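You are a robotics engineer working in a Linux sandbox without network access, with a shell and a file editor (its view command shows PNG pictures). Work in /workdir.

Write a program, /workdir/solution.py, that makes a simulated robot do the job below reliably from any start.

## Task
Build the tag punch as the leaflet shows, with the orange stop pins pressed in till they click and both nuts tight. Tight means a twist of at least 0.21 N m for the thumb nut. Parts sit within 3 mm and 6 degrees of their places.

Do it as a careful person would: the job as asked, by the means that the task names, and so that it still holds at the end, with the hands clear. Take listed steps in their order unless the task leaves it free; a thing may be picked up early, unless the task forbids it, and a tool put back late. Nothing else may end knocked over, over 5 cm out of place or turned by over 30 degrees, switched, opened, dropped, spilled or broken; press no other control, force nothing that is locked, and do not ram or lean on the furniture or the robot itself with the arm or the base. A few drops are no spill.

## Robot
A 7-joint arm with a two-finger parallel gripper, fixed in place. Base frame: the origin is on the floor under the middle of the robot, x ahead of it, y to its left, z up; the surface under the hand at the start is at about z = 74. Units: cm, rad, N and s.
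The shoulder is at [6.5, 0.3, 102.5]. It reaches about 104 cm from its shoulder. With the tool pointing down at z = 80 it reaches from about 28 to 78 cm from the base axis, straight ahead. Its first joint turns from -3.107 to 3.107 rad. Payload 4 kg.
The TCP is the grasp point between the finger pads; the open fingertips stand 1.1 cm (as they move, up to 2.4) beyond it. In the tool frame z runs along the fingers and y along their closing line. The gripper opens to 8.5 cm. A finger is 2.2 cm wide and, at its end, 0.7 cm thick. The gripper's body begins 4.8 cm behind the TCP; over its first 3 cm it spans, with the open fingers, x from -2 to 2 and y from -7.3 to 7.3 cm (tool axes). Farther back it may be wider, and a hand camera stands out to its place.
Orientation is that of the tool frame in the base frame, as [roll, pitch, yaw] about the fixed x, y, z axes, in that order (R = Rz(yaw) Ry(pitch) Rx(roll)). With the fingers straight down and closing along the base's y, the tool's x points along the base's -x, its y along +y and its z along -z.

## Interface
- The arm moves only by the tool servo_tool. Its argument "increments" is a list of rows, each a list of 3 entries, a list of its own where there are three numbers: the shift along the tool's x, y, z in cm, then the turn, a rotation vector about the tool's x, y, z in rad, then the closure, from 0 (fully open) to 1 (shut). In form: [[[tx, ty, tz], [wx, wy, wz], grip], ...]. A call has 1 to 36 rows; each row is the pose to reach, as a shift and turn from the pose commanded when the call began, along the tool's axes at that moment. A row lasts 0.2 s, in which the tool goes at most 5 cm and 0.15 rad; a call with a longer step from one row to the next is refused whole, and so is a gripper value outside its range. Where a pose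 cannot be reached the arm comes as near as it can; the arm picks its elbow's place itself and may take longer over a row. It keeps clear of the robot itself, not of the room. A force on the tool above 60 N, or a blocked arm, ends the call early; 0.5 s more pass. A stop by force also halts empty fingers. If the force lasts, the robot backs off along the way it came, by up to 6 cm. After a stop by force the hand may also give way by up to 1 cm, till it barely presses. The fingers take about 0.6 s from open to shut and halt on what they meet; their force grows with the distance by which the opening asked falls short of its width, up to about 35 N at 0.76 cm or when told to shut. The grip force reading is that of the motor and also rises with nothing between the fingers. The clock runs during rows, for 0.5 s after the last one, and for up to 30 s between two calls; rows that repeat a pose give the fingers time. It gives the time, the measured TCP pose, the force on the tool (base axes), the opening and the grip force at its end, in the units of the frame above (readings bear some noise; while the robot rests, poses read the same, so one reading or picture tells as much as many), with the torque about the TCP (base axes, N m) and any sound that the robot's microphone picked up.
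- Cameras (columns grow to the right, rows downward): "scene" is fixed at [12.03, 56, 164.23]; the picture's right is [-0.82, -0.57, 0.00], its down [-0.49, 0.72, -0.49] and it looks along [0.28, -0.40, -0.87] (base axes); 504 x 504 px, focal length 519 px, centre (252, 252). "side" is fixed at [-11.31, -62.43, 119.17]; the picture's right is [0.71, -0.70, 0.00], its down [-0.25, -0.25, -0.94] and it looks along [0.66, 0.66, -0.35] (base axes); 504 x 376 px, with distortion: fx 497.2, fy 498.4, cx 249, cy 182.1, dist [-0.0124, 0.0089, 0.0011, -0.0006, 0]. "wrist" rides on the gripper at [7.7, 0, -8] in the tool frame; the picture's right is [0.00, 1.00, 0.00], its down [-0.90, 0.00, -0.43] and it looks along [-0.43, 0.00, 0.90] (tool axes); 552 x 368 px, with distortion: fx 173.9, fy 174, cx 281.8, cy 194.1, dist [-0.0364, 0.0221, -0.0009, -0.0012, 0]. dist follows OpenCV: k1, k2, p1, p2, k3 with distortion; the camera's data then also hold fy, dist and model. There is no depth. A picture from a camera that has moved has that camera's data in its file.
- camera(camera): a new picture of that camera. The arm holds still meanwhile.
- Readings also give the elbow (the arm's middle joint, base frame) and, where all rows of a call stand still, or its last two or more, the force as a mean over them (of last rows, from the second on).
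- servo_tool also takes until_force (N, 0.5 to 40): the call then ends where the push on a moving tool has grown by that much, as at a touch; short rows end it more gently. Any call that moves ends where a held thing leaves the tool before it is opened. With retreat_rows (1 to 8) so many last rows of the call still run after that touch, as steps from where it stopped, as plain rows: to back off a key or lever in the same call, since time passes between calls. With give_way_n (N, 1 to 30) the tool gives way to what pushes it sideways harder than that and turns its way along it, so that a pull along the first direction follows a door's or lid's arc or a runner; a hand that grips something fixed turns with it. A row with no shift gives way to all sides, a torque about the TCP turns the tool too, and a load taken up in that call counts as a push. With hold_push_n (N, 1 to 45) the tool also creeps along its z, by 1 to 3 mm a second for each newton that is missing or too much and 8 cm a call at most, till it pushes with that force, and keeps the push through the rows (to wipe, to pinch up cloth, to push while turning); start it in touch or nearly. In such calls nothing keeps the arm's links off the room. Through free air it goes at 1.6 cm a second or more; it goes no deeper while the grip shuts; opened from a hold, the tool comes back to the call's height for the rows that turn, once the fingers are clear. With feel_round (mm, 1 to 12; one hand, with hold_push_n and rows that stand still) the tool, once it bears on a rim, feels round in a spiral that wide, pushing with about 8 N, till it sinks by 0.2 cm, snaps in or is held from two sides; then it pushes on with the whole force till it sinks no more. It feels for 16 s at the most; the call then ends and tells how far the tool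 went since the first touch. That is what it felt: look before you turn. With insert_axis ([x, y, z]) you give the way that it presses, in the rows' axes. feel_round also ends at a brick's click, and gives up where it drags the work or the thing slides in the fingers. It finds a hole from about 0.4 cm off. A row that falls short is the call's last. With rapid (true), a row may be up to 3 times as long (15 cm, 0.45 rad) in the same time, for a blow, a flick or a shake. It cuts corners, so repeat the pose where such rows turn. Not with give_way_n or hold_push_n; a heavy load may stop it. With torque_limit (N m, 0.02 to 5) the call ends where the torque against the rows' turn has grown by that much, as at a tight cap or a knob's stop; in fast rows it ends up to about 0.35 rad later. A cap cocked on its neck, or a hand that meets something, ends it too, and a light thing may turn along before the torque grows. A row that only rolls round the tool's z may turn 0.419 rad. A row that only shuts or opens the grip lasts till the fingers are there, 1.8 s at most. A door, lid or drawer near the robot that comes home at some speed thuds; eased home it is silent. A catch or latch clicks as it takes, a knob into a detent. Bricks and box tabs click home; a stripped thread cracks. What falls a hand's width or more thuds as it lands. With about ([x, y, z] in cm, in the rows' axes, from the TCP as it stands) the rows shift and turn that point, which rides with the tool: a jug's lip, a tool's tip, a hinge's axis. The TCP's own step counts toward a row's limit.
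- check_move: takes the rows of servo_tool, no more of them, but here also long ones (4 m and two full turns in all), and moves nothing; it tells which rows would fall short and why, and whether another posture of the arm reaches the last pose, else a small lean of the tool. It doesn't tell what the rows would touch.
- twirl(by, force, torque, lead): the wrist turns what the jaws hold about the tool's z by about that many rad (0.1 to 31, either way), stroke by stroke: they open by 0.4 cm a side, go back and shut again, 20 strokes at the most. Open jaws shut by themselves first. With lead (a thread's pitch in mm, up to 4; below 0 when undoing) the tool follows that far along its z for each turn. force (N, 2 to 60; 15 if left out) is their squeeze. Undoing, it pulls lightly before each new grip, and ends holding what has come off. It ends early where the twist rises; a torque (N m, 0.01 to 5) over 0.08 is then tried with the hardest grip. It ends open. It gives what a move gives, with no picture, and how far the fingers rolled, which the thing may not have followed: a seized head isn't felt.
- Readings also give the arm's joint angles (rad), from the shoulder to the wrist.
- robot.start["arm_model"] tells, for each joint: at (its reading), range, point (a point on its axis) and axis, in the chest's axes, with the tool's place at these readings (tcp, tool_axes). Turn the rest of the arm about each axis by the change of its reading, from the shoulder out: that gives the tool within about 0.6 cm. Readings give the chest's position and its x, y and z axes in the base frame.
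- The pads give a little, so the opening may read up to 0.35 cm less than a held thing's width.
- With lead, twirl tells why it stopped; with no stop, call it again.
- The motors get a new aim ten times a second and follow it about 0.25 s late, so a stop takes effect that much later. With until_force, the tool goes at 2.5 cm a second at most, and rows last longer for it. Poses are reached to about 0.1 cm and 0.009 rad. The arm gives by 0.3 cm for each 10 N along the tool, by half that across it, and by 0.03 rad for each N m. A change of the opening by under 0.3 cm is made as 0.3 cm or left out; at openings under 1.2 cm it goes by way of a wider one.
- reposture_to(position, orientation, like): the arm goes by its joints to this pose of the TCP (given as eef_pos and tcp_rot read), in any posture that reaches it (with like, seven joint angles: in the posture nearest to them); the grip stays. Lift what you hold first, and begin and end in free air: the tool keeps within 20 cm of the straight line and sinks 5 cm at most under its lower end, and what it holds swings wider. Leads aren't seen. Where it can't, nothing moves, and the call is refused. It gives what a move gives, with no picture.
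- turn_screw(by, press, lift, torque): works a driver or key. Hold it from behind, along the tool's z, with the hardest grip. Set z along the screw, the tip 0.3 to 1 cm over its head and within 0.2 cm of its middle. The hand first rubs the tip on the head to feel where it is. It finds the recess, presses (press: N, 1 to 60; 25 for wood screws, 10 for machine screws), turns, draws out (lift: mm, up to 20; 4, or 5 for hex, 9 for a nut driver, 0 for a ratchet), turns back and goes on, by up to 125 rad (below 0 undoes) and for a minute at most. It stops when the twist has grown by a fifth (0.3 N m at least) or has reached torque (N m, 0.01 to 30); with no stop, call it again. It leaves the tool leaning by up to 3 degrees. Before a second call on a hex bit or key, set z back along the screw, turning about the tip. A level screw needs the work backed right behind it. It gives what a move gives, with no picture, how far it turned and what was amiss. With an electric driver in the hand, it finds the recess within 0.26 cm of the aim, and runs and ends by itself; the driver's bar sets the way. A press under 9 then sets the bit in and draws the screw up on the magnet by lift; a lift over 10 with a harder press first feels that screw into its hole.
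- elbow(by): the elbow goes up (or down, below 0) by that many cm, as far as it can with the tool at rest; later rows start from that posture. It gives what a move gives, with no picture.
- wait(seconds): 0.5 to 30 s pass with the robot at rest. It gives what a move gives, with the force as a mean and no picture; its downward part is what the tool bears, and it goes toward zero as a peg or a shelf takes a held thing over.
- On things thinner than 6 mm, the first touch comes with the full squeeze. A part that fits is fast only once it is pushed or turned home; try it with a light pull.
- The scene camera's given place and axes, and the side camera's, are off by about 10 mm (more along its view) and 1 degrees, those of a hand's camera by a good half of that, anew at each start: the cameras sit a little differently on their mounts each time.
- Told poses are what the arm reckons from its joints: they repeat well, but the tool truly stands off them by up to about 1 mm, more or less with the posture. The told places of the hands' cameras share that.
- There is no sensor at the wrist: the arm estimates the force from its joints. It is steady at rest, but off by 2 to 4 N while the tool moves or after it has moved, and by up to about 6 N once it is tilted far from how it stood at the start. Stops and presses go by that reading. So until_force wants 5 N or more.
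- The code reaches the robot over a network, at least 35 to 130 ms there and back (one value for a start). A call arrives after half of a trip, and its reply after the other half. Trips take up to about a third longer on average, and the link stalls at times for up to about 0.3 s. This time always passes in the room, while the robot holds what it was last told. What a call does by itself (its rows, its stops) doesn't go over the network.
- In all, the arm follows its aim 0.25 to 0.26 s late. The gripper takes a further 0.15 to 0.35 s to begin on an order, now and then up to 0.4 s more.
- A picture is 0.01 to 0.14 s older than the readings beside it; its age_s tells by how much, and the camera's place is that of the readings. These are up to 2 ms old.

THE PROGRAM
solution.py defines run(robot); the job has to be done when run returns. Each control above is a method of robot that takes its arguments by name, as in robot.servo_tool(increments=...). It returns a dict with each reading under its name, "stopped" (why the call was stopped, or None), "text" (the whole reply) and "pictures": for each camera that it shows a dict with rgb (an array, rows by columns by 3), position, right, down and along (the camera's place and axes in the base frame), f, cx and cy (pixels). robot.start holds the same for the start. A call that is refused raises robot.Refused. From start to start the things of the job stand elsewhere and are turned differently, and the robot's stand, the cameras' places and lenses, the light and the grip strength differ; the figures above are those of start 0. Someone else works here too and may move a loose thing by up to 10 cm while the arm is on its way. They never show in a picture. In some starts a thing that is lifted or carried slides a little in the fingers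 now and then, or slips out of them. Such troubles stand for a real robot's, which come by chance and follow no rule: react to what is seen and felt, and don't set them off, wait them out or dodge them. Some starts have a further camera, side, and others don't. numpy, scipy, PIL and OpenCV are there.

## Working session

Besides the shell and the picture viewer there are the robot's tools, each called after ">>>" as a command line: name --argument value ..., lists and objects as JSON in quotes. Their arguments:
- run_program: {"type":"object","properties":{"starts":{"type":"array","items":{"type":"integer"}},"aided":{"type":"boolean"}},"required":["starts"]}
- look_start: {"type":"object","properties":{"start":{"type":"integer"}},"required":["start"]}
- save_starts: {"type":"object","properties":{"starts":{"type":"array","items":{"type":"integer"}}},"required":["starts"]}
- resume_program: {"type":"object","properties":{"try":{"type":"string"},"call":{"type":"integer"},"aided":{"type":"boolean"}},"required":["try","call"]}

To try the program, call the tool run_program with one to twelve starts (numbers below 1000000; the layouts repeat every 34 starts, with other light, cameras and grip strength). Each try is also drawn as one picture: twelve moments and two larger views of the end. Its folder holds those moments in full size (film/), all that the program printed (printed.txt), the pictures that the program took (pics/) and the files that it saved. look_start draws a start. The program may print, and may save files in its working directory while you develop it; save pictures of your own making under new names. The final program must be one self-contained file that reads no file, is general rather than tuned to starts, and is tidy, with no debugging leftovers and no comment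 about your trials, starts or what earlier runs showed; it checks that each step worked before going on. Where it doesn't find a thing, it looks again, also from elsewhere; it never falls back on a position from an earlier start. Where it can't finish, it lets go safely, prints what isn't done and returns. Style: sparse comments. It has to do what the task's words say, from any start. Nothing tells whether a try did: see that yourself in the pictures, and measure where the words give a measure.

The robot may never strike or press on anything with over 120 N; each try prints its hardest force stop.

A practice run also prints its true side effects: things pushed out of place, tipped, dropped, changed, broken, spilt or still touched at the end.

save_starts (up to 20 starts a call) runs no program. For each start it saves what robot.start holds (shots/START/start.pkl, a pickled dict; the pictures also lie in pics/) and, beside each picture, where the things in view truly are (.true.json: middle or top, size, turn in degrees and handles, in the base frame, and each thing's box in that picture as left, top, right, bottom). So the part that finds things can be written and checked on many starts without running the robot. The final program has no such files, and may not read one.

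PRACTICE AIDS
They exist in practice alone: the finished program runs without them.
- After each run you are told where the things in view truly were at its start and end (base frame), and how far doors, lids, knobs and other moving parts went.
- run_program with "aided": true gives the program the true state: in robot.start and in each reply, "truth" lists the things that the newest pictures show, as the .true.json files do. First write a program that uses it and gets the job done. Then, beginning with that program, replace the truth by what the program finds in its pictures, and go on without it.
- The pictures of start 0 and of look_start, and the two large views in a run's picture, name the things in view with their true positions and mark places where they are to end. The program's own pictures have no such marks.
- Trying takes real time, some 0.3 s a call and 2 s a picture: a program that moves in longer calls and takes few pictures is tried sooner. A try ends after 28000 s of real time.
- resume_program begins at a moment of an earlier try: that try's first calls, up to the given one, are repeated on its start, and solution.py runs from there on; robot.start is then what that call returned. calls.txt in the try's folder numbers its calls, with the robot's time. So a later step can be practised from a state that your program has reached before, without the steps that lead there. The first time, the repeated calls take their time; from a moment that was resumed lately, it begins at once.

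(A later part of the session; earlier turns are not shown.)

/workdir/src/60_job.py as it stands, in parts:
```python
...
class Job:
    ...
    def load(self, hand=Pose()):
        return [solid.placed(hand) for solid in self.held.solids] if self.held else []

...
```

>>> run_program --starts '[88,90,50,75]'

```text
start 88: the program ran to its end; ended at 973 s after 651 calls; force stops 0; side effects: none; picture: runs/035_start88/film.png
truly, at the start (base frame, cm): punch base middle [36.3, 32.5, 80.1], turned 140.0 degrees; die plate middle [12.9, 55.7, 75.6], turned 24.0 degrees; stripper plate middle [53.6, 17.0, 75.6], turned 38.0 degrees; punch plate middle [9.7, 62.8, 75.6], turned 24.0 degrees; head plate middle [64.5, 7.1, 75.2], turned 2.0 degrees; die button middle [36.0, 56.6, 74.9], turned -142.0 degrees; hole punch middle [27.9, 28.8, 76.4], turned 35.0 degrees; die button middle [48.7, 43.3, 74.9], turned 9.0 degrees; hole punch middle [22.3, 25.6, 76.4], turned 68.0 degrees; die button middle [29.4, 48.7, 74.9], turned -40.0 degrees; hole punch middle [42.5, 15.4, 77.0], turned -1.0 degrees; spacer collar middle [40.1, 50.1, 74.4], turned 174.0 degrees; rubber spring middle [45.9, 37.3, 75.2], turned 46.0 degrees; washer middle [25.5, 63.8, 75.3], turned -36.0 degrees; spacer collar middle [23.8, 30.2, 74.4], turned 73.0 degrees; rubber spring middle [7.6, 40.4, 75.2], turned 15.0 degrees
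truly, at the end (base frame, cm): punch base middle [36.3, 32.5, 80.1], turned 140.0 degrees; die plate middle [36.6, 33.0, 76.6], turned -40.0 degrees; stripper plate middle [36.6, 33.0, 78.2], turned -40.0 degrees; punch plate middle [36.6, 33.0, 81.4], turned -40.0 degrees; head plate middle [36.7, 33.0, 83.4], turned -40.0 degrees; die button middle [33.4, 35.7, 76.1], turned 100.0 degrees; hole punch middle [39.8, 30.3, 80.4], turned -21.0 degrees; die button middle [39.9, 30.3, 76.1], turned 90.0 degrees; hole punch middle [36.7, 33.0, 80.4], turned 58.0 degrees; die button middle [36.6, 33.0, 76.1], turned -81.0 degrees; hole punch middle [33.5, 35.7, 80.4], turned 75.0 degrees; spacer collar middle [30.7, 38.0, 77.4], turned 160.0 degrees; rubber spring middle [42.6, 28.0, 79.8], turned 57.0 degrees; washer middle [30.7, 38.0, 84.2], turned -49.0 degrees; spacer collar middle [42.6, 27.9, 77.4], turned 95.0 degrees; rubber spring middle [30.7, 38.0, 79.8], turned -25.0 degrees
Setback: the spacer collar is not where it was seen.
Setback: the stripper plate slipped out of the fingers.
The tag punch is built.

start 90: the program ran to its end; ended at 720 s after 531 calls; force stops 0; side effects: none; picture: runs/035_start90/film.png
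truly, at the start (base frame, cm): punch base middle [35.0, 44.2, 80.1], turned 35.0 degrees; die plate middle [22.6, 63.8, 75.6], turned 38.0 degrees; stripper plate middle [67.0, 21.0, 75.6], turned 47.0 degrees; punch plate middle [17.8, 69.9, 75.6], turned 38.0 degrees; head plate middle [69.3, 3.2, 74.6], turned -150.0 degrees; die button middle [30.8, 60.7, 74.9], turned 158.0 degrees; hole punch middle [49.6, 21.4, 76.4], turned -91.0 degrees; die button middle [45.8, 41.0, 74.9], turned -66.0 degrees; hole punch middle [47.9, 35.4, 76.4], turned 52.0 degrees; die button middle [62.9, 36.5, 74.9], turned 48.0 degrees; hole punch middle [53.1, 32.1, 76.4], turned -86.0 degrees; spacer collar middle [18.1, 43.9, 74.4], turned -135.0 degrees; rubber spring middle [29.5, 53.3, 75.2], turned -8.0 degrees; washer middle [39.4, 63.0, 75.3], turned -45.0 degrees; spacer collar middle [54.9, 36.8, 74.4], turned 37.0 degrees; rubber spring middle [52.2, 52.3, 75.2], turned -22.0 degrees
truly, at the end (base frame, cm): punch base middle [35.0, 44.3, 80.1], turned 35.0 degrees; die plate middle [35.4, 43.8, 76.6], turned 35.0 degrees; stripper plate middle [35.4, 43.8, 78.2], turned 34.0 degrees; punch plate middle [35.4, 43.8, 81.4], turned 35.0 degrees; head plate middle [33.1, 42.1, 85.4], turned -144.0 degrees; die button middle [35.3, 43.8, 76.1], turned 176.0 degrees; hole punch middle [38.8, 46.1, 80.4], turned -42.0 degrees; die button middle [31.9, 41.4, 76.1], turned -74.0 degrees; hole punch middle [31.9, 41.4, 80.4], turned 88.0 degrees; die button middle [38.8, 46.1, 76.1], turned -100.0 degrees; hole punch middle [35.4, 43.8, 80.4], turned 5.0 degrees; spacer collar middle [29.0, 39.4, 77.4], turned -85.0 degrees; rubber spring middle [29.0, 39.4, 79.8],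 turned 44.0 degrees; washer middle [39.4, 63.0, 75.3], turned -45.0 degrees; spacer collar middle [41.8, 48.2, 77.4], turned 137.0 degrees; rubber spring middle [41.8, 48.2, 79.8], turned 55.0 degrees
Setback: the head plate did not go in.
Setback: there is no place to set the head plate down.
Setback: there is no place to set the head plate down.
Setback: there is no place to set the head plate down.
Setback: there is no place to set the head plate down.
Setback: there is no place to set the head plate down.
Setback: there is no place to set the head plate down.
Setback: there is no place to set the head plate down.
Setback: there is no place to set the head plate down.
Setback: there is no place to set the head plate down.
Not done: head plate, washer, washer, thumb nut, thumb nut, tightening the nuts

start 50: the program ran to its end; ended at 2420 s after 1188 calls; force stops 0; side effects: none; picture: runs/035_start50/film.png
truly, at the start (base frame, cm): punch base middle [50.6, -1.8, 80.1], turned 171.0 degrees; die plate middle [43.1, 26.3, 75.6], turned -4.0 degrees; stripper plate middle [45.1, -32.8, 75.6], turned 10.0 degrees; punch plate middle [43.7, 34.1, 75.6], turned -4.0 degrees; head plate middle [44.2, -45.0, 75.2], turned -130.0 degrees; die button middle [34.6, 16.8, 74.9], turned 172.0 degrees; hole punch middle [63.3, -17.4, 76.4], turned 10.0 degrees; die button middle [32.9, 9.0, 74.9], turned 148.0 degrees; hole punch middle [30.9, -5.8, 76.4], turned 21.0 degrees; die button middle [35.2, -21.2, 74.9], turned -160.0 degrees; hole punch middle [36.2, -2.9, 76.4], turned -108.0 degrees; spacer collar middle [29.5, 15.7, 74.4], turned 168.0 degrees; rubber spring middle [65.4, 29.0, 75.2], turned 168.0 degrees; washer middle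 [55.4, 17.4, 75.3], turned -66.0 degrees; spacer collar middle [29.7, 33.4, 74.4], turned -162.0 degrees; rubber spring middle [39.0, 9.5, 75.2], turned 91.0 degrees
truly, at the end (base frame, cm): punch base middle [50.6, -1.8, 80.1], turned 171.0 degrees; die plate middle [43.1, 26.3, 75.6], turned -4.0 degrees; stripper plate middle [45.1, -32.8, 75.6], turned 10.0 degrees; punch plate middle [43.7, 34.1, 75.6], turned -4.0 degrees; head plate middle [44.2, -45.0, 75.2], turned -130.0 degrees; die button middle [50.7, -1.2, 76.1], turned -164.0 degrees; hole punch middle [63.3, -17.4, 76.4], turned 10.0 degrees; die button middle [54.8, -1.9, 76.1], turned 138.0 degrees; hole punch middle [30.9, -5.8, 76.4], turned 21.0 degrees; die button middle [46.6, -0.5, 76.1], turned -121.0 degrees; hole punch middle [36.2, -2.9, 76.4], turned -108.0 degrees; spacer collar middle [29.5, 15.7, 74.4], turned 168.0 degrees; rubber spring middle [65.4, 29.0, 75.2], turned 168.0 degrees; washer middle [55.4, 17.4, 75.3], turned -66.0 degrees; spacer collar middle [29.7, 33.4, 74.4], turned -162.0 degrees; rubber spring middle [39.0, 9.5, 75.2], turned 91.0 degrees
Setback: the die button is not seen in its seat.
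Setback: a die button is nowhere to be seen.
Setback: a stop pin is nowhere to be seen.
Setback: a stop pin is nowhere to be seen.
Setback: a stop pin is nowhere to be seen.
Setback: a stop pin is nowhere to be seen.
Setback: a stop pin is nowhere to be seen.
Setback: a stop pin is nowhere to be seen.
Setback: a stop pin is nowhere to be seen.
Setback: a stop pin is nowhere to be seen.
Setback: a stop pin is nowhere to be seen.
Setback: the stop pin is not where it was seen.
Not done: stop pin, die plate, spacer collar, spacer collar, stripper plate, rubber spring, rubber spring, punch plate, hole punch, hole punch, hole punch, head plate, washer, washer, thumb nut, thumb nut, tightening the nuts

start 75: the program ran to its end; ended at 792 s after 566 calls; force stops 0; side effects: none; picture: runs/035_start75/film.png
truly, at the start (base frame, cm): punch base middle [39.7, 47.2, 80.1], turned -42.0 degrees; die plate middle [18.9, 66.0, 75.6], turned 47.0 degrees; stripper plate middle [56.6, 19.6, 75.6], turned 33.0 degrees; punch plate middle [13.2, 71.3, 75.6], turned 47.0 degrees; head plate middle [80.4, 22.8, 74.6], turned 47.0 degrees; die button middle [48.3, 52.1, 74.9], turned -150.0 degrees; hole punch middle [40.5, 25.3, 76.4], turned 5.0 degrees; die button middle [31.3, 43.6, 74.9], turned 115.0 degrees; hole punch middle [48.5, 37.1, 76.4], turned -66.0 degrees; die button middle [40.6, 62.2, 74.9], turned -94.0 degrees; hole punch middle [38.8, 30.2, 76.4], turned -47.0 degrees; spacer collar middle [23.7, 58.7, 74.4], turned -156.0 degrees; rubber spring middle [27.8, 37.3, 75.2], turned 112.0 degrees; washer middle [32.2, 70.1, 75.3], turned -59.0 degrees; spacer collar middle [53.0, 48.9, 74.4], turned 127.0 degrees; rubber spring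 middle [10.6, 52.8, 75.2], turned 54.0 degrees
truly, at the end (base frame, cm): punch base middle [39.7, 47.2, 80.1], turned -42.0 degrees; die plate middle [39.3, 46.8, 76.6], turned 138.0 degrees; stripper plate middle [39.3, 46.8, 78.2], turned 138.0 degrees; punch plate middle [39.3, 46.8, 81.4], turned 138.0 degrees; head plate middle [39.3, 46.7, 83.4], turned 137.0 degrees; die button middle [39.3, 46.8, 76.1], turned -133.0 degrees; hole punch middle [42.4, 44.0, 80.4], turned 72.0 degrees; die button middle [36.2, 49.6, 76.1], turned 44.0 degrees; hole punch middle [36.3, 49.6, 80.4], turned -80.0 degrees; die button middle [42.4, 43.9, 76.1], turned -30.0 degrees; hole punch middle [39.3, 46.8, 80.4], turned -44.0 degrees; spacer collar middle [45.0, 41.5, 77.4], turned -175.0 degrees; rubber spring middle [33.5, 52.1, 79.8], turned 99.0 degrees; washer middle [45.1, 41.5, 84.2], turned -57.0 degrees; spacer collar middle [33.6, 52.0, 77.4], turned 121.0 degrees; rubber spring middle [45.0, 41.5, 79.8], turned 11.0 degrees
Setback: the die button slipped out of the fingers.
The tag punch is built.
```

```bash
cd /workdir && grep -A14 "^head plate" runs/035_start90/log.txt | cut -c1-1500 | head -60; echo; grep -A3 "^head plate" runs/034_start90/log.txt | cut -c1-900; grep -c AGAIN runs/035_*/log.txt
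```

```text
head plate t658 #483 at [69.2  2.9 74. ] lean 0.0/0.0 along 0.0 gap 0.70 twist 0.5 [0.99 [ 0.05  0.29 -0.17]] [0.92 [-0.06  0.02  0.11]] [0.53 [-0.02  0.03  0.03]] open 4.0 held [-0.07  0.   -0.08]
  spin 0.00 twist -0.4 hold[0.41 [-0.05  0.1   0.  ] [ 0.    -0.034 -0.   ] | 0.34 [-0.02  0.05  0.43] 0.02] base[0.71 [0.03 0.03] 0.000] (0.1 -0.1 -2.4 F3)->10.58 F[-1.  0.  6.] 
  AGAIN   spin 0.00 twist -0.4 hold[0.38 [-0.06  0.01  0.  ] [ 0.003  0.046 -0.017] | 0.39 [-0.08  0.    0.02] 0.16] base[0.71 [-0.03 -0.03] -0.000] (0.2 -0.1 -3.6 F1)->10.45 F[-1.  1.  7.] 
  SETBACK #512 the head plate did not go in ['mean force: [-0.69, 1.04, 6.68]']

recover t698 #512 
  SETBACK #515 there is no place to set the head plate down []

recover t702 #515 
  SETBACK #516 there is no place to set the head plate down []

recover t703 #516 
  SETBACK #517 there is no place to set the head plate down ['mean force: [-0.25, 0.14, -1.86]']

recover t704 #517 

head plate t1013 #664 at [69.2  3.1 74.1] lean 0.0/0.0 along 0.0 gap 0.70 twist 0.5 [0.98 [ 0.04  0.09 -0.1 ]] [0.92 [-0.05  0.01  0.01]] [0.89 [-0.01  0.02 -0.01]] open 4.0 held [0.02 0.   0.08]
  spin 0.00 twist -0.4 hold[0.85 [0.04 0.02 0.01] [-0.022 -0.015  0.001] | 0.85 [0.04 0.03 0.06] -0.02] base[0.75 [ 0.06 -0.09] -0.001] (0.1 0.2 -2.8 F-1)->10.25 F[-1.  0.  1.] (0.1 0.6 -2.8 F-0)->8.81 F[-2.  2.  2.] seen[0.89 1.00 [-0.02  0.04  0.09]] 
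washer t1047 #688 at [43.5 58.7 75.1] lean 0.0/0.0 along 0.0 gap 0.70 twist -0.2 [1.00 [ 0.04  0.04 -0.  ]] [0.92 [ 0.   -0.01  0.  ]] [0.81 [-0.01 -0.01  0.  ]] open 2.4 held [-0.07  0.    0.03]
  spin 1.57 twist 1.1 hold[0.94 [0.03 0.06 0.  ] [-0.001  0.017  0.   ] | 0.94 [-0.01  0.05 -0.04] 0.04] base[0.97 [0.05 0.09] -0.005] (0.3 -0.3 -0.5 F7)(1.3 0.1 -0.3 F6)(-0.6 0.1 -2.8 F2)->10.43 F[ 2. -0.  2.] seen[0.82 1.00 [-0.03  0.   -0.01]] 
runs/035_start50/log.txt:0
runs/035_start75/log.txt:0
runs/035_start88/log.txt:0
runs/035_start90/log.txt:2
```

View /workdir/runs/035_start90/film.png

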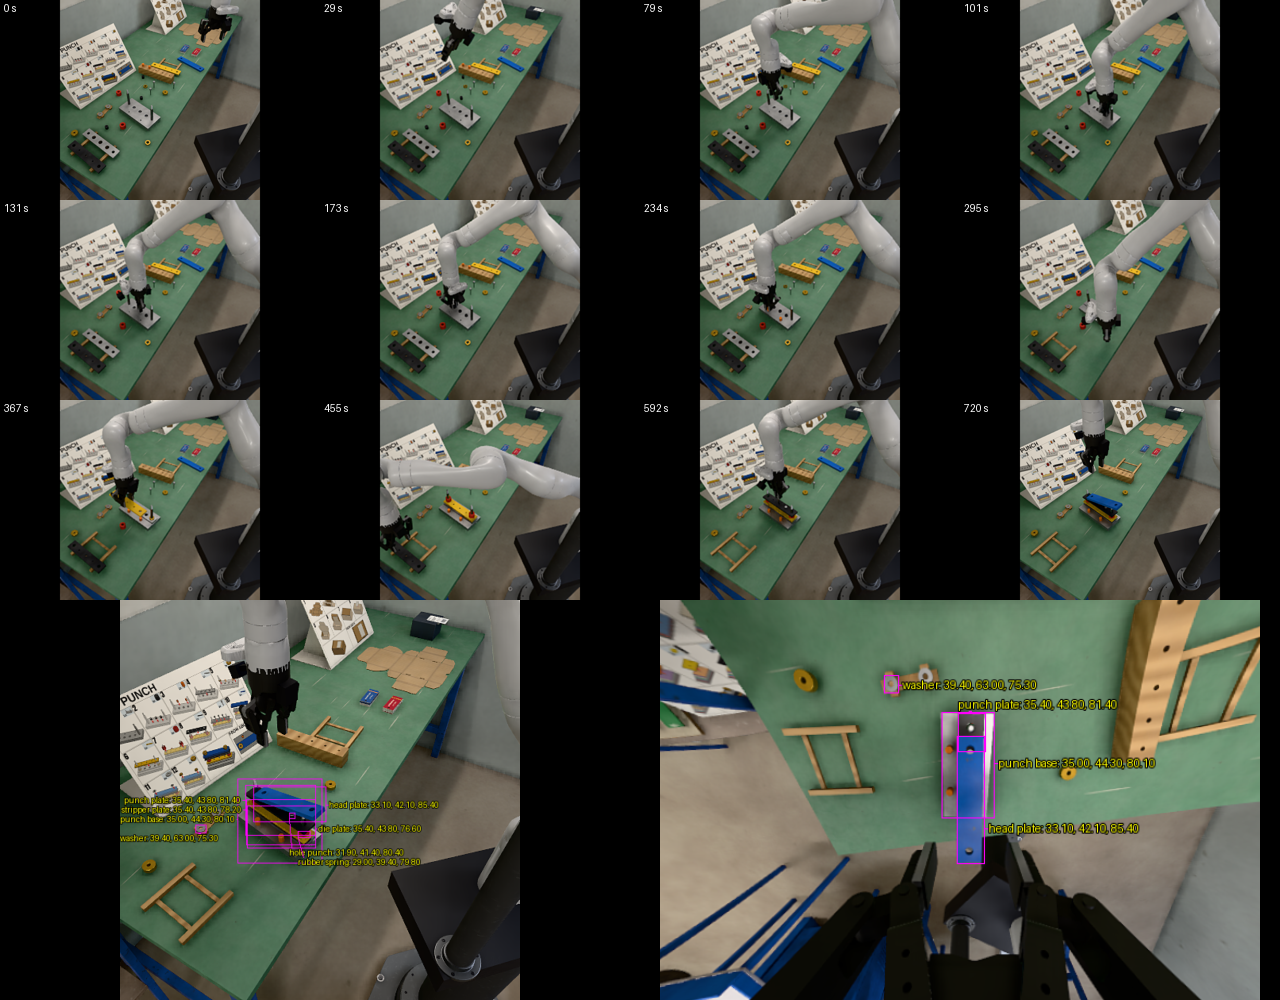

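```bash
cd /workdir && cat sn.py; python3 - <<'E'
import pickle
s=pickle.load(open('runs/035_start90/snaps.pkl','rb')); print(len(s))
st=pickle.load(open('runs/035_start90/states.pkl','rb')); print(list(st)[-12:])
E
ls runs/035_start90/pics | tail -8; cat src/55_grips.py
```

```text
import sys,pickle,mont
s=pickle.load(open(f'/workdir/runs/{sys.argv[1]}/snaps.pkl','rb'))
a,b=(int(sys.argv[2]),int(sys.argv[3])) if len(sys.argv)>3 else (0,999)
sc=float(sys.argv[4]) if len(sys.argv)>4 else 1
mont.mont(s[a:b],'/workdir/v/o.png',int(10/sc),sc)
81
[435, 453, 456, 458, 461, 465, 483, 486, 488, 491, 495, 506]
533_wrist.json
533_wrist.png
536_wrist.json
536_wrist.png
540_wrist.json
540_wrist.png
551_wrist.json
551_wrist.png


# ---------------------------------------------------------------- choosing how to hold a part

AMPLE, SCANT = 0.55, 0.15
CAMERA = (7.7, 0, -8)


@dataclass
class Grip:
    hold: Pose  # the part, in the hand's frame
    twin: Pose  # a turn that leaves the part looking the same
    opening: float

    def hand(self, pose):
        return pose * self.twin * self.hold.inverse()


def hold_at(kind, lean, tips):
    axes = hand_axes(0, lean)
    return Pose(tips - finger_reach(kind.width) * axes[:, 2], axes).inverse()


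def seating_holds(kind):
    """For each lean, the holds that leave the part's foot free, with their costs."""
    for lean in (0, 0.1, -0.1, 0.2, -0.2, 0.3, -0.3, 0.4, 0.5, 0.6, 0.7, 0.8):
        # A leaning hand is shifted so that the lower corners of its fingertips take the part.
        aside = 0.8 * np.sign(lean) if kind is WASHER else np.clip(1.8 * lean, -0.5, 0.5)
        tips = np.array([aside, 0, kind.grip + 1.1 * abs(np.sin(lean))])
        shifts = [(x, 0, z) for x in ((0,) if kind.round else (0, 1.5, -1.5, 3, -3, 4.5, -4.5))
                  for z in ((0, 0.2) if kind is WASHER else (0,) if kind.round else (0, 0.3))]
        yield [(5 * abs(lean) + 0.4 * abs(x) + 3 * z, hold_at(kind, lean, tips + (x, y, z))) for x, y, z in shifts]


def righting_holds(kind):
    """For each lean, the holds in which the pads cover enough of a round part, with their costs."""
    length = 2 * kind.body.half[2]
    axis = kind.centre + np.outer(np.linspace(-0.48, 0.48, 13), length * UP)
    for lean in np.arange(-15, 16) * np.pi / 20:
        axes, holds = hand_axes(0, lean), []
        for across in (0, -0.4, 0.4, -0.8, 0.8):
            for deep in (-0.2, 0, 0.15, 0.3, 0.45, 0.7):
                hold = hold_at(kind, lean, kind.centre + axes @ (across, 0, deep))
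                x, _, z = hold.at(axis).T
                covered = np.mean((np.abs(x) < 1.05) & (z < finger_reach(kind.width) - 0.03))
                if covered * length > min(0.55, 0.7 * length):
                    holds.append((lean ** 2 + 0.5 * (lean < -0.5) + 2.5 * (1 - covered) + 0.5 * abs(across) - deep, hold))
        yield holds


def endwise_holds(kind):
    """The holds by a round part's two ends, with their costs."""
    for side in (1, -1):
        axes = np.array([[0, 0, 1.0], [side, 0, 0], [0, side, 0]])
        yield [(4 + abs(across) - deep,
                Pose(kind.height / 2 * UP + axes @ (across, 0, deep - finger_reach(kind.height)), axes).inverse())
               for across in (0, -0.4, 0.4, -0.8, 0.8) for deep in (0.1, 0.25, 0.5)]


def spins_of(kind):
    return np.arange(0, 2 * np.pi, np.pi / 12 if kind.round else np.pi)


def best_of(options, room_of):
    """The cheapest option with ample room, or else the one with the most."""
    best, most = None, SCANT
    for _, option in sorted(options, key=score_of):
        room = room_of(option, most)
        if room >= AMPLE:
            return option
        if room > most + 0.03:
            best, most = option, room
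    return best


def sunk(hand, opening):
    """How far the fingertips would have to go into the table; they may just graze it."""
    return max(0.0, TABLE - 0.08 - lowest(finger_solids(opening)[1:3] + finger_solids(opening)[5:7], hand))


class Planner:
    def __init__(self, arm, bench):
        self.arm, self.bench = arm, bench
        self.shunned = []  # poses that the hand failed to get to

    def awkward(self, hand, target=None, screens=()):
        blind = target is not None and hidden(np.array([target]), hand.at(CAMERA), screens, 0.6)[0]
        failed = sum(ramp(apart(hand.p, pose.p), 6, 0) * ramp(angle_between(hand, pose), 0.6, 0) for pose in self.shunned)
        return 0.12 * self.arm.twist(hand) ** 2 + 1.5 * blind + 4 * failed

    def way_in(self, seat, hold, opening):
        """The turn about the seat's axis that lets the hand bring a part down to it, or None."""
        base, obstacles = self.bench.base.pose, self.bench.obstacles()
        posts = self.bench.base.solids[1:] if seat.gates[0] < POST_TOP else []
        heights = np.arange(seat.z + seat.drop, STUD_TOP + 2, 1.0)
        options = []
        for spin in spins_of(seat.kind):
            hands = [base * seat.pose(z, spin) * hold.inverse() for z in heights]
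            if self.arm.reaches(hands[0]) and self.arm.reaches(hands[0].raised(seat.gates[0] + 1 - heights[0])):
                cost = self.awkward(hands[0].raised(2), (base * seat.pose(seat.gates[0])).p, posts)
                options.append((cost + 0.3 * abs(np.cos(spin)), (spin, hands)))
        best = best_of(options, lambda option, least: obstacles.least_room(option[1], opening, enough=least))
        return best and best[0]

    def way_down(self, kind, hold, near, lying=False):
        """The pose in which a part held like this can be set down on a bare place, or None.

        A lying part is best laid with its top away from the robot; from there it is righted most easily."""
        arm, width = self.arm, kind.across(hold)
        rest = kind.lying() * level((0, 0, 0), -np.arctan2(hold.R[2, 1], hold.R[2, 0])) if lying else Pose()
        short = sunk(Pose(TABLE * UP) * rest * hold.inverse(), width)
        if short > (0.6 if lying else 0.1):
            return None
        obstacles, options = self.bench.obstacles(), []
        for place, room in self.bench.bare:
            azimuth, radius = arm.polar(place)
            room = min([room] + [thing.solids[0].distance(place) for thing in self.bench.loose if apart(thing.middle, place) < 22])
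            if 36 < radius < 66 and room > (4 if kind.round else 8):
                options.append((0.03 * apart(place, near) + 0.05 * abs(radius - 50) - 0.5 * min(room, 11), place, azimuth))
        poses = [(cost + lying * abs(twist), level(place + short * UP, azimuth + twist) * rest) for cost, place, azimuth
                 in sorted(options, key=score_of)[:14] for twist in (0, 0.6, -0.6, 1.1, -1.1, 1.5, -1.5, 1.9)]

        def room_of(pose, least):
            hands = [(pose * hold.inverse()).raised(by) for by in (0, 4, 12)]
            load = [solid.placed(hold) for solid in kind.solids]
            return obstacles.least_room(hands, width + 1.2, load, least) if all(map(arm.reaches, hands)) else -1

        return best_of([(cost + self.awkward(pose * hold.inverse()), pose) for cost, pose in poses], room_of)

    def grip(self, thing, holds, serves):
        """A grip that takes the part where it lies, with one of these holds that serves what follows; or None."""
        kind, obstacles = thing.kind, self.bench.obstacles(thing)
        screens = self.bench.screens(thing.middle, thing)
        twins = [level((0, 0, 0), spin) for spin in spins_of(kind)]
        if thing.fallen:
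            up = thing.pose.R[2]
            twins = [level((0, 0, 0), np.arctan2(up[1], up[0])) * twin for twin in twins]
            twins += [twin * kind.flip for twin in twins if kind.reversible]
        options, serving = [], {}
        for group in filter(None, holds):
            for twin in twins:
                axes = (thing.pose * twin * group[0][1].inverse()).R
                if axes[2, 2] > -0.35 or abs(axes[2, 1]) > (0.3 if kind.round else 0.7):
                    continue
                for cost, hold in group:
                    hand = Grip(hold, twin, 0).hand(thing.pose)
                    if self.arm.reaches(hand) and self.arm.reaches(hand.raised(4)):
                        cost += self.awkward(hand, thing.middle, screens) + thing.fallen * (hand.tilt ** 2 + 6 * abs(axes[2, 1]))
                        options += [(cost + extra, Grip(hold, twin, kind.across(hold) + 2 * gap))
                                    for gap, extra in ((0.7, 0), (0.35, 0.6))]

        def room_of(grip, least):
            hand, width = grip.hand(thing.pose), kind.across(grip.hold)
            if serving.get(grip.hold) is False or sunk(hand, grip.opening) or sunk(hand, width):
                return -1
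            room = obstacles.least_room(self.arm.shaft(hand, TABLE + 18), grip.opening, enough=least)
            if room > least:
                room = min(room, obstacles.room(hand, width) + 0.25)
            if room > least and grip.hold not in serving:
                serving[grip.hold] = serves(grip.hold) is not None
            return room if serving.get(grip.hold, True) else -1

        return best_of(options, room_of)

    def way_out(self, thing):
        """The shut hand on top of a cornered part, and the shift that draws the part into the open; or None."""
        obstacles, floor = self.bench.obstacles(thing), lowest([thing.kind.body], thing.pose)
        top, hands, shifts = thing.middle + (thing.middle[2] - floor) * UP, [], []
        walls = obstacles.points[(obstacles.points[:, 2] > floor + 0.2) & (obstacles.points[:, 2] < floor + 8)]
        for angle in np.arange(0, 2 * np.pi, np.pi / 12):
            end = (top + 4 * flat(angle))[:2]
            edge = cv2.pointPolygonTest(self.bench.outline, end.tolist(), True)
            if edge > 2.5:
                shifts.append((-np.linalg.norm(walls[:, :2] - end, axis=1).min(initial=6), 4 * flat(angle)))
            for lean in (0, 0.2, -0.2, 0.4, -0.4, 0.6):
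                axes = hand_axes(angle, lean)
                hand = Pose(top + axes @ (1.1 * np.sign(lean), 0, -finger_reach(0)), axes)
                if self.arm.reaches(hand) and obstacles.least_room(self.arm.shaft(hand, TABLE + 18), 0, enough=SCANT) > SCANT:
                    hands.append((self.awkward(hand) + 2 * abs(lean), hand))
        return best_of([(a + b, (hand, shift)) for a, hand in hands for b, shift in sorted(shifts, key=score_of)[:6]],
                       lambda way, least: obstacles.least_room(between(way[0], way[0].moved(way[1]), 0.5), 0, enough=least))

    def to_seat(self, thing, seat):
        return self.grip(thing, seating_holds(thing.kind), lambda hold: self.way_in(seat, hold, thing.kind.width + 0.8))

    def to_table(self, thing, lying):
        kind = thing.kind
        holds = [*righting_holds(kind), *(endwise_holds(kind) if lying else ())] if kind.round else seating_holds(kind)
        return self.grip(thing, holds, lambda hold: self.way_down(kind, hold, thing.middle, lying))
```

```bash
cd /workdir && cat src/30_vision.py; sed -n 80,200p src/10_geometry.py
```

```text
# ---------------------------------------------------------------- pictures

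class Camera:
    """The hand camera; mount is how it really sits, against its told place."""

    def __init__(self, robot, arm):
        self.robot, self.arm = robot, arm
        self.mount = Pose()
        self.hands = []

    @property
    def to_hand(self):
        """The hand as seen from the camera's told place: a mean, since each pose reading bears some noise."""
        return Pose(np.mean([hand.p for hand in self.hands], 0), squared(np.mean([hand.R for hand in self.hands], 0)))

    def look(self):
        picture = self.robot.camera(camera="wrist")["pictures"]["wrist"]
        self.hands.append(told_place(picture).inverse() * self.arm.pose)
        return View(picture, self, self.arm.opening)


def squared(matrix):
    u, _, vt = np.linalg.svd(matrix)
    return u @ vt


def told_place(picture):
    return Pose(picture["position"], squared(np.array([picture["right"], picture["down"], picture["along"]]).T))


def sample(layer, pixels, smooth=cv2.INTER_LINEAR):
    return cv2.remap(layer, pixels.astype(np.float32), None, smooth)


class View:
    def __init__(self, picture, camera, opening):
        self.camera = camera
        # Blur mixes light, not pixel values, so edges are found in linear light.
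        self.light = cv2.GaussianBlur((np.asarray(picture["rgb"], np.float32) / 255) ** 2.2, (0, 0), 0.5)
        self.told = told_place(picture)
        self.hand = self.told * camera.to_hand
        self.fingers = [solid.placed(self.hand) for solid in finger_solids(opening)]
        self.focus = np.array([picture["f"], picture.get("fy", picture["f"])])
        self.centre = np.array([picture["cx"], picture["cy"]]) - 0.5
        self.dist = np.array(picture.get("dist", np.zeros(5)), float)

    @property
    def eye(self):
        return self.told * self.camera.mount

    @cached_property
    def colours(self):
        return colour_layers(self.light)

    def pixels(self, local):
        depth = np.maximum(local[..., 2], 1e-3)
        x, y = np.clip(local[..., 0] / depth, -3, 3), np.clip(local[..., 1] / depth, -3, 3)
        k1, k2, p1, p2 = self.dist[:4]
        r = x * x + y * y
        bulge = 1 + k1 * r + k2 * r * r
        return np.stack([x * bulge + 2 * p1 * x * y + p2 * (r + 2 * x * x),
                         y * bulge + p1 * (r + 2 * y * y) + 2 * p2 * x * y], -1) * self.focus + self.centre

    def project(self, points):
        return self.pixels(self.eye.local(points))

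    def inside(self, pixels, border=2):
        return ((pixels > border) & (pixels < np.array(self.light.shape[1::-1]) - 1 - border)).all(-1)

    def shade(self, pixels, colour):
        return sample(self.colours[colour], pixels) / np.float32(255)

    def clear_of(self, solids, covers=()):
        """A layer that is 1 where neither the fingers nor these solids show; the covers may hide them."""
        height, width = self.light.shape[:2]
        pixels = np.stack(np.meshgrid(np.arange(1.5, width, 4), np.arange(1.5, height, 4)), -1)
        rays = np.dstack([(pixels - self.centre) / self.focus, np.ones(pixels.shape[:2])])
        ends = self.eye.at(200 * rays).reshape(-1, 3)
        clear = free_way(ends, self.eye.p, self.fingers + list(solids), 0.3) >= free_way(ends, self.eye.p, covers, 0)
        clear = cv2.resize(clear.reshape(pixels.shape[:2]).astype(np.float32), (width, height))
        return cv2.erode((clear > 0.9).astype(np.float32), np.ones((5, 5)))

    def edges(self, kind, pose, others):
        """The visible edge points of a part, and their normals in the picture."""
        if kind is PUNCH and pose.tilt > 1:
            kind, pose = GLINT, pose.raised(0.16)
        eye = self.eye.p
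        points, tangents = kind.edges(pose.local(eye))
        points, tangents = pose.at(points), tangents @ pose.R.T
        pixels = self.project(points)
        shown = self.inside(pixels, 5) & ~hidden(points, eye, self.fingers, 0.1) & ~hidden(points, eye, others, -0.02)
        along = unit(self.project(points + 0.01 * tangents) - pixels)
        return points[shown], (along[:, ::-1] * (1, -1))[shown]

    def nearest_edges(self, pixels, normals, reach):
        """Offsets along the normals to the best edge within reach, and its contrast."""
        steps = np.arange(-reach - 1, reach + 1.01, 0.25)
        profile = sample(self.light, pixels[:, None] + steps[:, None] * normals[:, None], cv2.INTER_CUBIC)
        profile *= 116 / (np.abs(profile).mean(1, keepdims=True) + 0.004) ** 0.55
        slope = np.linalg.norm(profile[:, 4:] - profile[:, :-4], axis=2)
        before, here, after, offsets = slope[:, :-4], slope[:, 2:-2], slope[:, 4:], steps[4:-4]
        peaks = here * (here >= slope[:, 1:-3]) * (here >= slope[:, 3:-1])
        best = np.arange(len(pixels)), np.argmax(np.sqrt(peaks) * np.exp(-0.5 * (offsets / reach) ** 2), 1)
        bend = np.minimum(before[best] - 2 * here[best] + after[best], -1e-6)
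        return offsets[best[1]] + 0.5 * np.clip(0.5 * (before[best] - after[best]) / bend, -1, 1), peaks[best]


def nudged(pose, step):
    return pose * Pose(step[:3], turn(step[3:6]))


def align(kind, pose, views, spans, others=()):
    """Shifts a part, by up to these spans, to where its edges match the pictures best."""
    steps = [np.linspace(-span, span, 2 * int(span / 0.1) + 1) for span in spans]
    shifts = np.stack(np.meshgrid(*steps), -1).reshape(-1, 3)
    score = np.zeros(len(shifts))
    for view in views:
        points, normals = view.edges(kind, pose, others)
        if len(points):
            pixels = view.project(points + shifts[:, None])
            ahead, behind = (255 * sample(view.light, pixels + by * normals) ** (1 / 2.2) for by in (0.7, -0.7))
            score += np.sqrt(np.minimum(np.linalg.norm(ahead - behind, axis=2), 60)).sum(1)
    return pose.moved(shifts[np.argmax(score)])


def likeness(kind, pose, views, others):
    """The share of the part's body that shows its colour."""
    points = pose.at(kind.centre + 0.7 * (kind.body.skin(0.8) - kind.centre))
    shades = []
    for view in views:
        pixels = view.project(points)
        shown = view.inside(pixels) & ~hidden(points, view.eye.p, view.fingers + others, -0.02)
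        shades += list(view.shade(pixels[None], kind.colour)[0, shown])
    return float(np.mean(shades)) if shades else 0.0


def fit(kind, pose, views, slack, others=(), reaches=(3, 2, 1.5, 1.5), pivot=(0, 0, 0), calibrate=False):
    """Fits a part's edges to the pictures. slack is how far it may shift and turn about pivot, on its own axes.

    Gives the pose and the share of its edges that the pictures bear out."""
    camera, hinge = views[0].camera, Pose(pivot)
    scale = np.r_[slack, [1.0] * 3 + [0.03] * 3 if calibrate else []]
    start, mount, state, support = pose * hinge, camera.mount, np.zeros(len(scale)), 0.0

    def poses(x):
        x = x * scale
        return nudged(start, x) * hinge.inverse(), nudged(mount, x[6:]) if calibrate else mount

    for reach in reaches:
        pose, camera.mount = poses(state)
        varied = [poses(state + 1e-3 * axis) for axis in np.eye(len(scale))]
        rows = []
        for view in views:
            points, normals = view.edges(kind, pose, others)
            if len(points):
                pixels, own = view.project(points), pose.local(points)
                slopes = [((view.pixels((view.told * m).local(p.at(own))) - pixels) * normals).sum(1) / 1e-3
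                          for p, m in varied]
                rows.append(np.column_stack([*view.nearest_edges(pixels, normals, reach), *slopes]))
        if sum(map(len, rows)) < 8:
            return pose, 0.0
        rows = np.vstack(rows)
        offsets, contrast, slopes = rows[:, 0], rows[:, 1], rows[:, 2:]
        step = np.zeros(len(scale))
        for _ in range(6):
            miss = offsets - slopes @ step
            weight = np.clip((contrast - 5) / 25, 0, 1) / (1 + (miss / (reach / 5)) ** 2) / 0.4 ** 2
            step = np.linalg.solve(slopes.T * weight @ slopes + np.eye(len(scale)), slopes.T * weight @ offsets - state)
        state = state + step
        support = float(np.mean((np.abs(offsets - slopes @ step) < 0.7) & (contrast > 9)))
    pose, camera.mount = poses(state)
    return pose, support
        return float(np.arccos(np.clip(abs(self.R[2, 2]), 0, 1)))


def angle_between(a, b):
    return float(np.arccos(np.clip((np.trace(a.R.T @ b.R) - 1) / 2, -1, 1)))


def level(p, yaw=0.0):
    return Pose(p, turn(yaw * UP))


def between(a, b, step):
    spin = turn_of(a.R.T @ b.R)
    n = int(max(1, np.ceil(np.linalg.norm(b.p - a.p) / step), np.ceil(np.linalg.norm(spin) / 0.14)))
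    return [Pose(a.p + (b.p - a.p) * k / n, a.R @ turn(spin * k / n)) for k in range(1, n + 1)]


def hand_axes(heading, lean=0.0):
    """Fingers down, the camera on the side of heading; lean swings the fingers toward that side."""
    return turn(heading * UP) @ np.diag([1.0, -1.0, -1.0]) @ turn([0, lean, 0])


@dataclass
class Solid:
    """A box, or a drum about its z axis."""
    frame: Pose
    half: np.ndarray
    round: bool = False

    def placed(self, pose):
        return Solid(pose * self.frame, self.half, self.round)

    def distance(self, points):
        d = np.abs(self.frame.local(points))
        if self.round:
            d = np.stack([np.hypot(d[..., 0], d[..., 1]) - self.half[0], d[..., 2] - self.half[2]], -1)
        else:
            d = d - self.half
        return np.linalg.norm(np.maximum(d, 0), axis=-1) + np.minimum(d.max(-1), 0)

    def entry(self, points, eye, swell):
        """How much of the way from eye to each point lies before the solid."""
        half, origin = self.half + swell, self.frame.local(eye)
        ray = self.frame.local(points) - origin
        ray[np.abs(ray) < 1e-9] = 1e-9
        a, b = (-half - origin) / ray, (half - origin) / ray
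        enter, leave = np.minimum(a, b).max(1), np.maximum(a, b).min(1)
        if self.round:
            square = (ray[:, :2] ** 2).sum(1)
            middle = -(ray[:, :2] @ origin[:2]) / square
            chord = np.sqrt(np.maximum(middle ** 2 - (origin[:2] @ origin[:2] - half[0] ** 2) / square, 0))
            enter, leave = np.maximum(enter, middle - chord), np.minimum(leave, middle + chord)
        return np.where((enter < leave) & (leave > 0), enter, 1.0)

    def skin(self, spacing):
        """Points spread over the surface."""
        counts = np.ceil(2 * self.half / spacing).astype(int) + 1
        if self.round:
            counts[:2] = max(counts[0], 5)
        grid = np.stack(np.meshgrid(*[np.linspace(-1, 1, n) for n in counts]), -1).reshape(-1, 3)
        grid = grid[np.abs(grid).max(1) > 0.999]
        if self.round:
            grid[:, :2] = unit(grid[:, :2]) * np.abs(grid[:, :2]).max(1, keepdims=True)
        return self.frame.at(grid * self.half)


def box(x, y, z):
    spans = np.sort(np.array([x, y, z], float))
    return Solid(Pose(spans.mean(1)), np.diff(spans).ravel() / 2)


def drum(radius, low, high, x=0.0, y=0.0):
    return Solid(Pose((x, y, (low + high) / 2)), np.array([radius, radius, (high - low) / 2]), True)


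def lowest(solids, pose):
    """The height of the lowest corner of these solids when their frame is at pose."""
    return min(pose.at(solid.frame.p)[2] - np.abs(pose.R[2] @ solid.frame.R) @ solid.half for solid in solids)


def free_way(points, eye, solids, swell):
    way = np.ones(len(points))
    for solid in solids:
        way = np.minimum(way, solid.entry(points, eye, swell))
    return way


def hidden(points, eye, solids, swell):
    return free_way(points, eye, solids, swell) < 1


def finger_reach(opening):
    """How far the fingertips stand beyond the TCP; they swing on a parallel linkage."""
    return float(np.sqrt(5.715 ** 2 - (opening / 2 - 0.5) ** 2) - 3.27)


def finger_solids(opening):
    tip, gap = finger_reach(opening), opening / 2
    solids = [box((-1.95, 1.95), (-7.2, 7.2), (-10.4, -5.2))]
    for s in (-1, 1):
        solids += [box((-1.1, 1.1), (s * gap, s * (gap + 0.72)), (tip - 3.8, tip)),
                   box((-0.8, 0.8), (s * gap, s * (gap + 1.35)), (tip - 3.8, tip - 0.5)),
                   box((-1.5, 1.5), (s * gap, s * (gap + 3.2)), (tip - 5.2, tip - 3.7)),
                   box((-1.95, 1.95), (s * min(gap, 1.0), s * min(gap + 4.5, 7.4)), (tip - 7.6, tip - 5.0))]
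    return solids


HAND_BODY = [drum(3.9, -16, -10.2), drum(4.7, -34, -16), box((-5.6, -1.9), (-1.8, 1.8), (-12.6, -8.6)),
             box((6.4, 10.1), (-1.6, 1.6), (-12, -8.2)), box((3.7, 6.5), (-0.8, 0.8), (-12.5, -10)),
             box((3.7, 8.3), (-4.7, 4.7), (-17.6, -13.3))]
```

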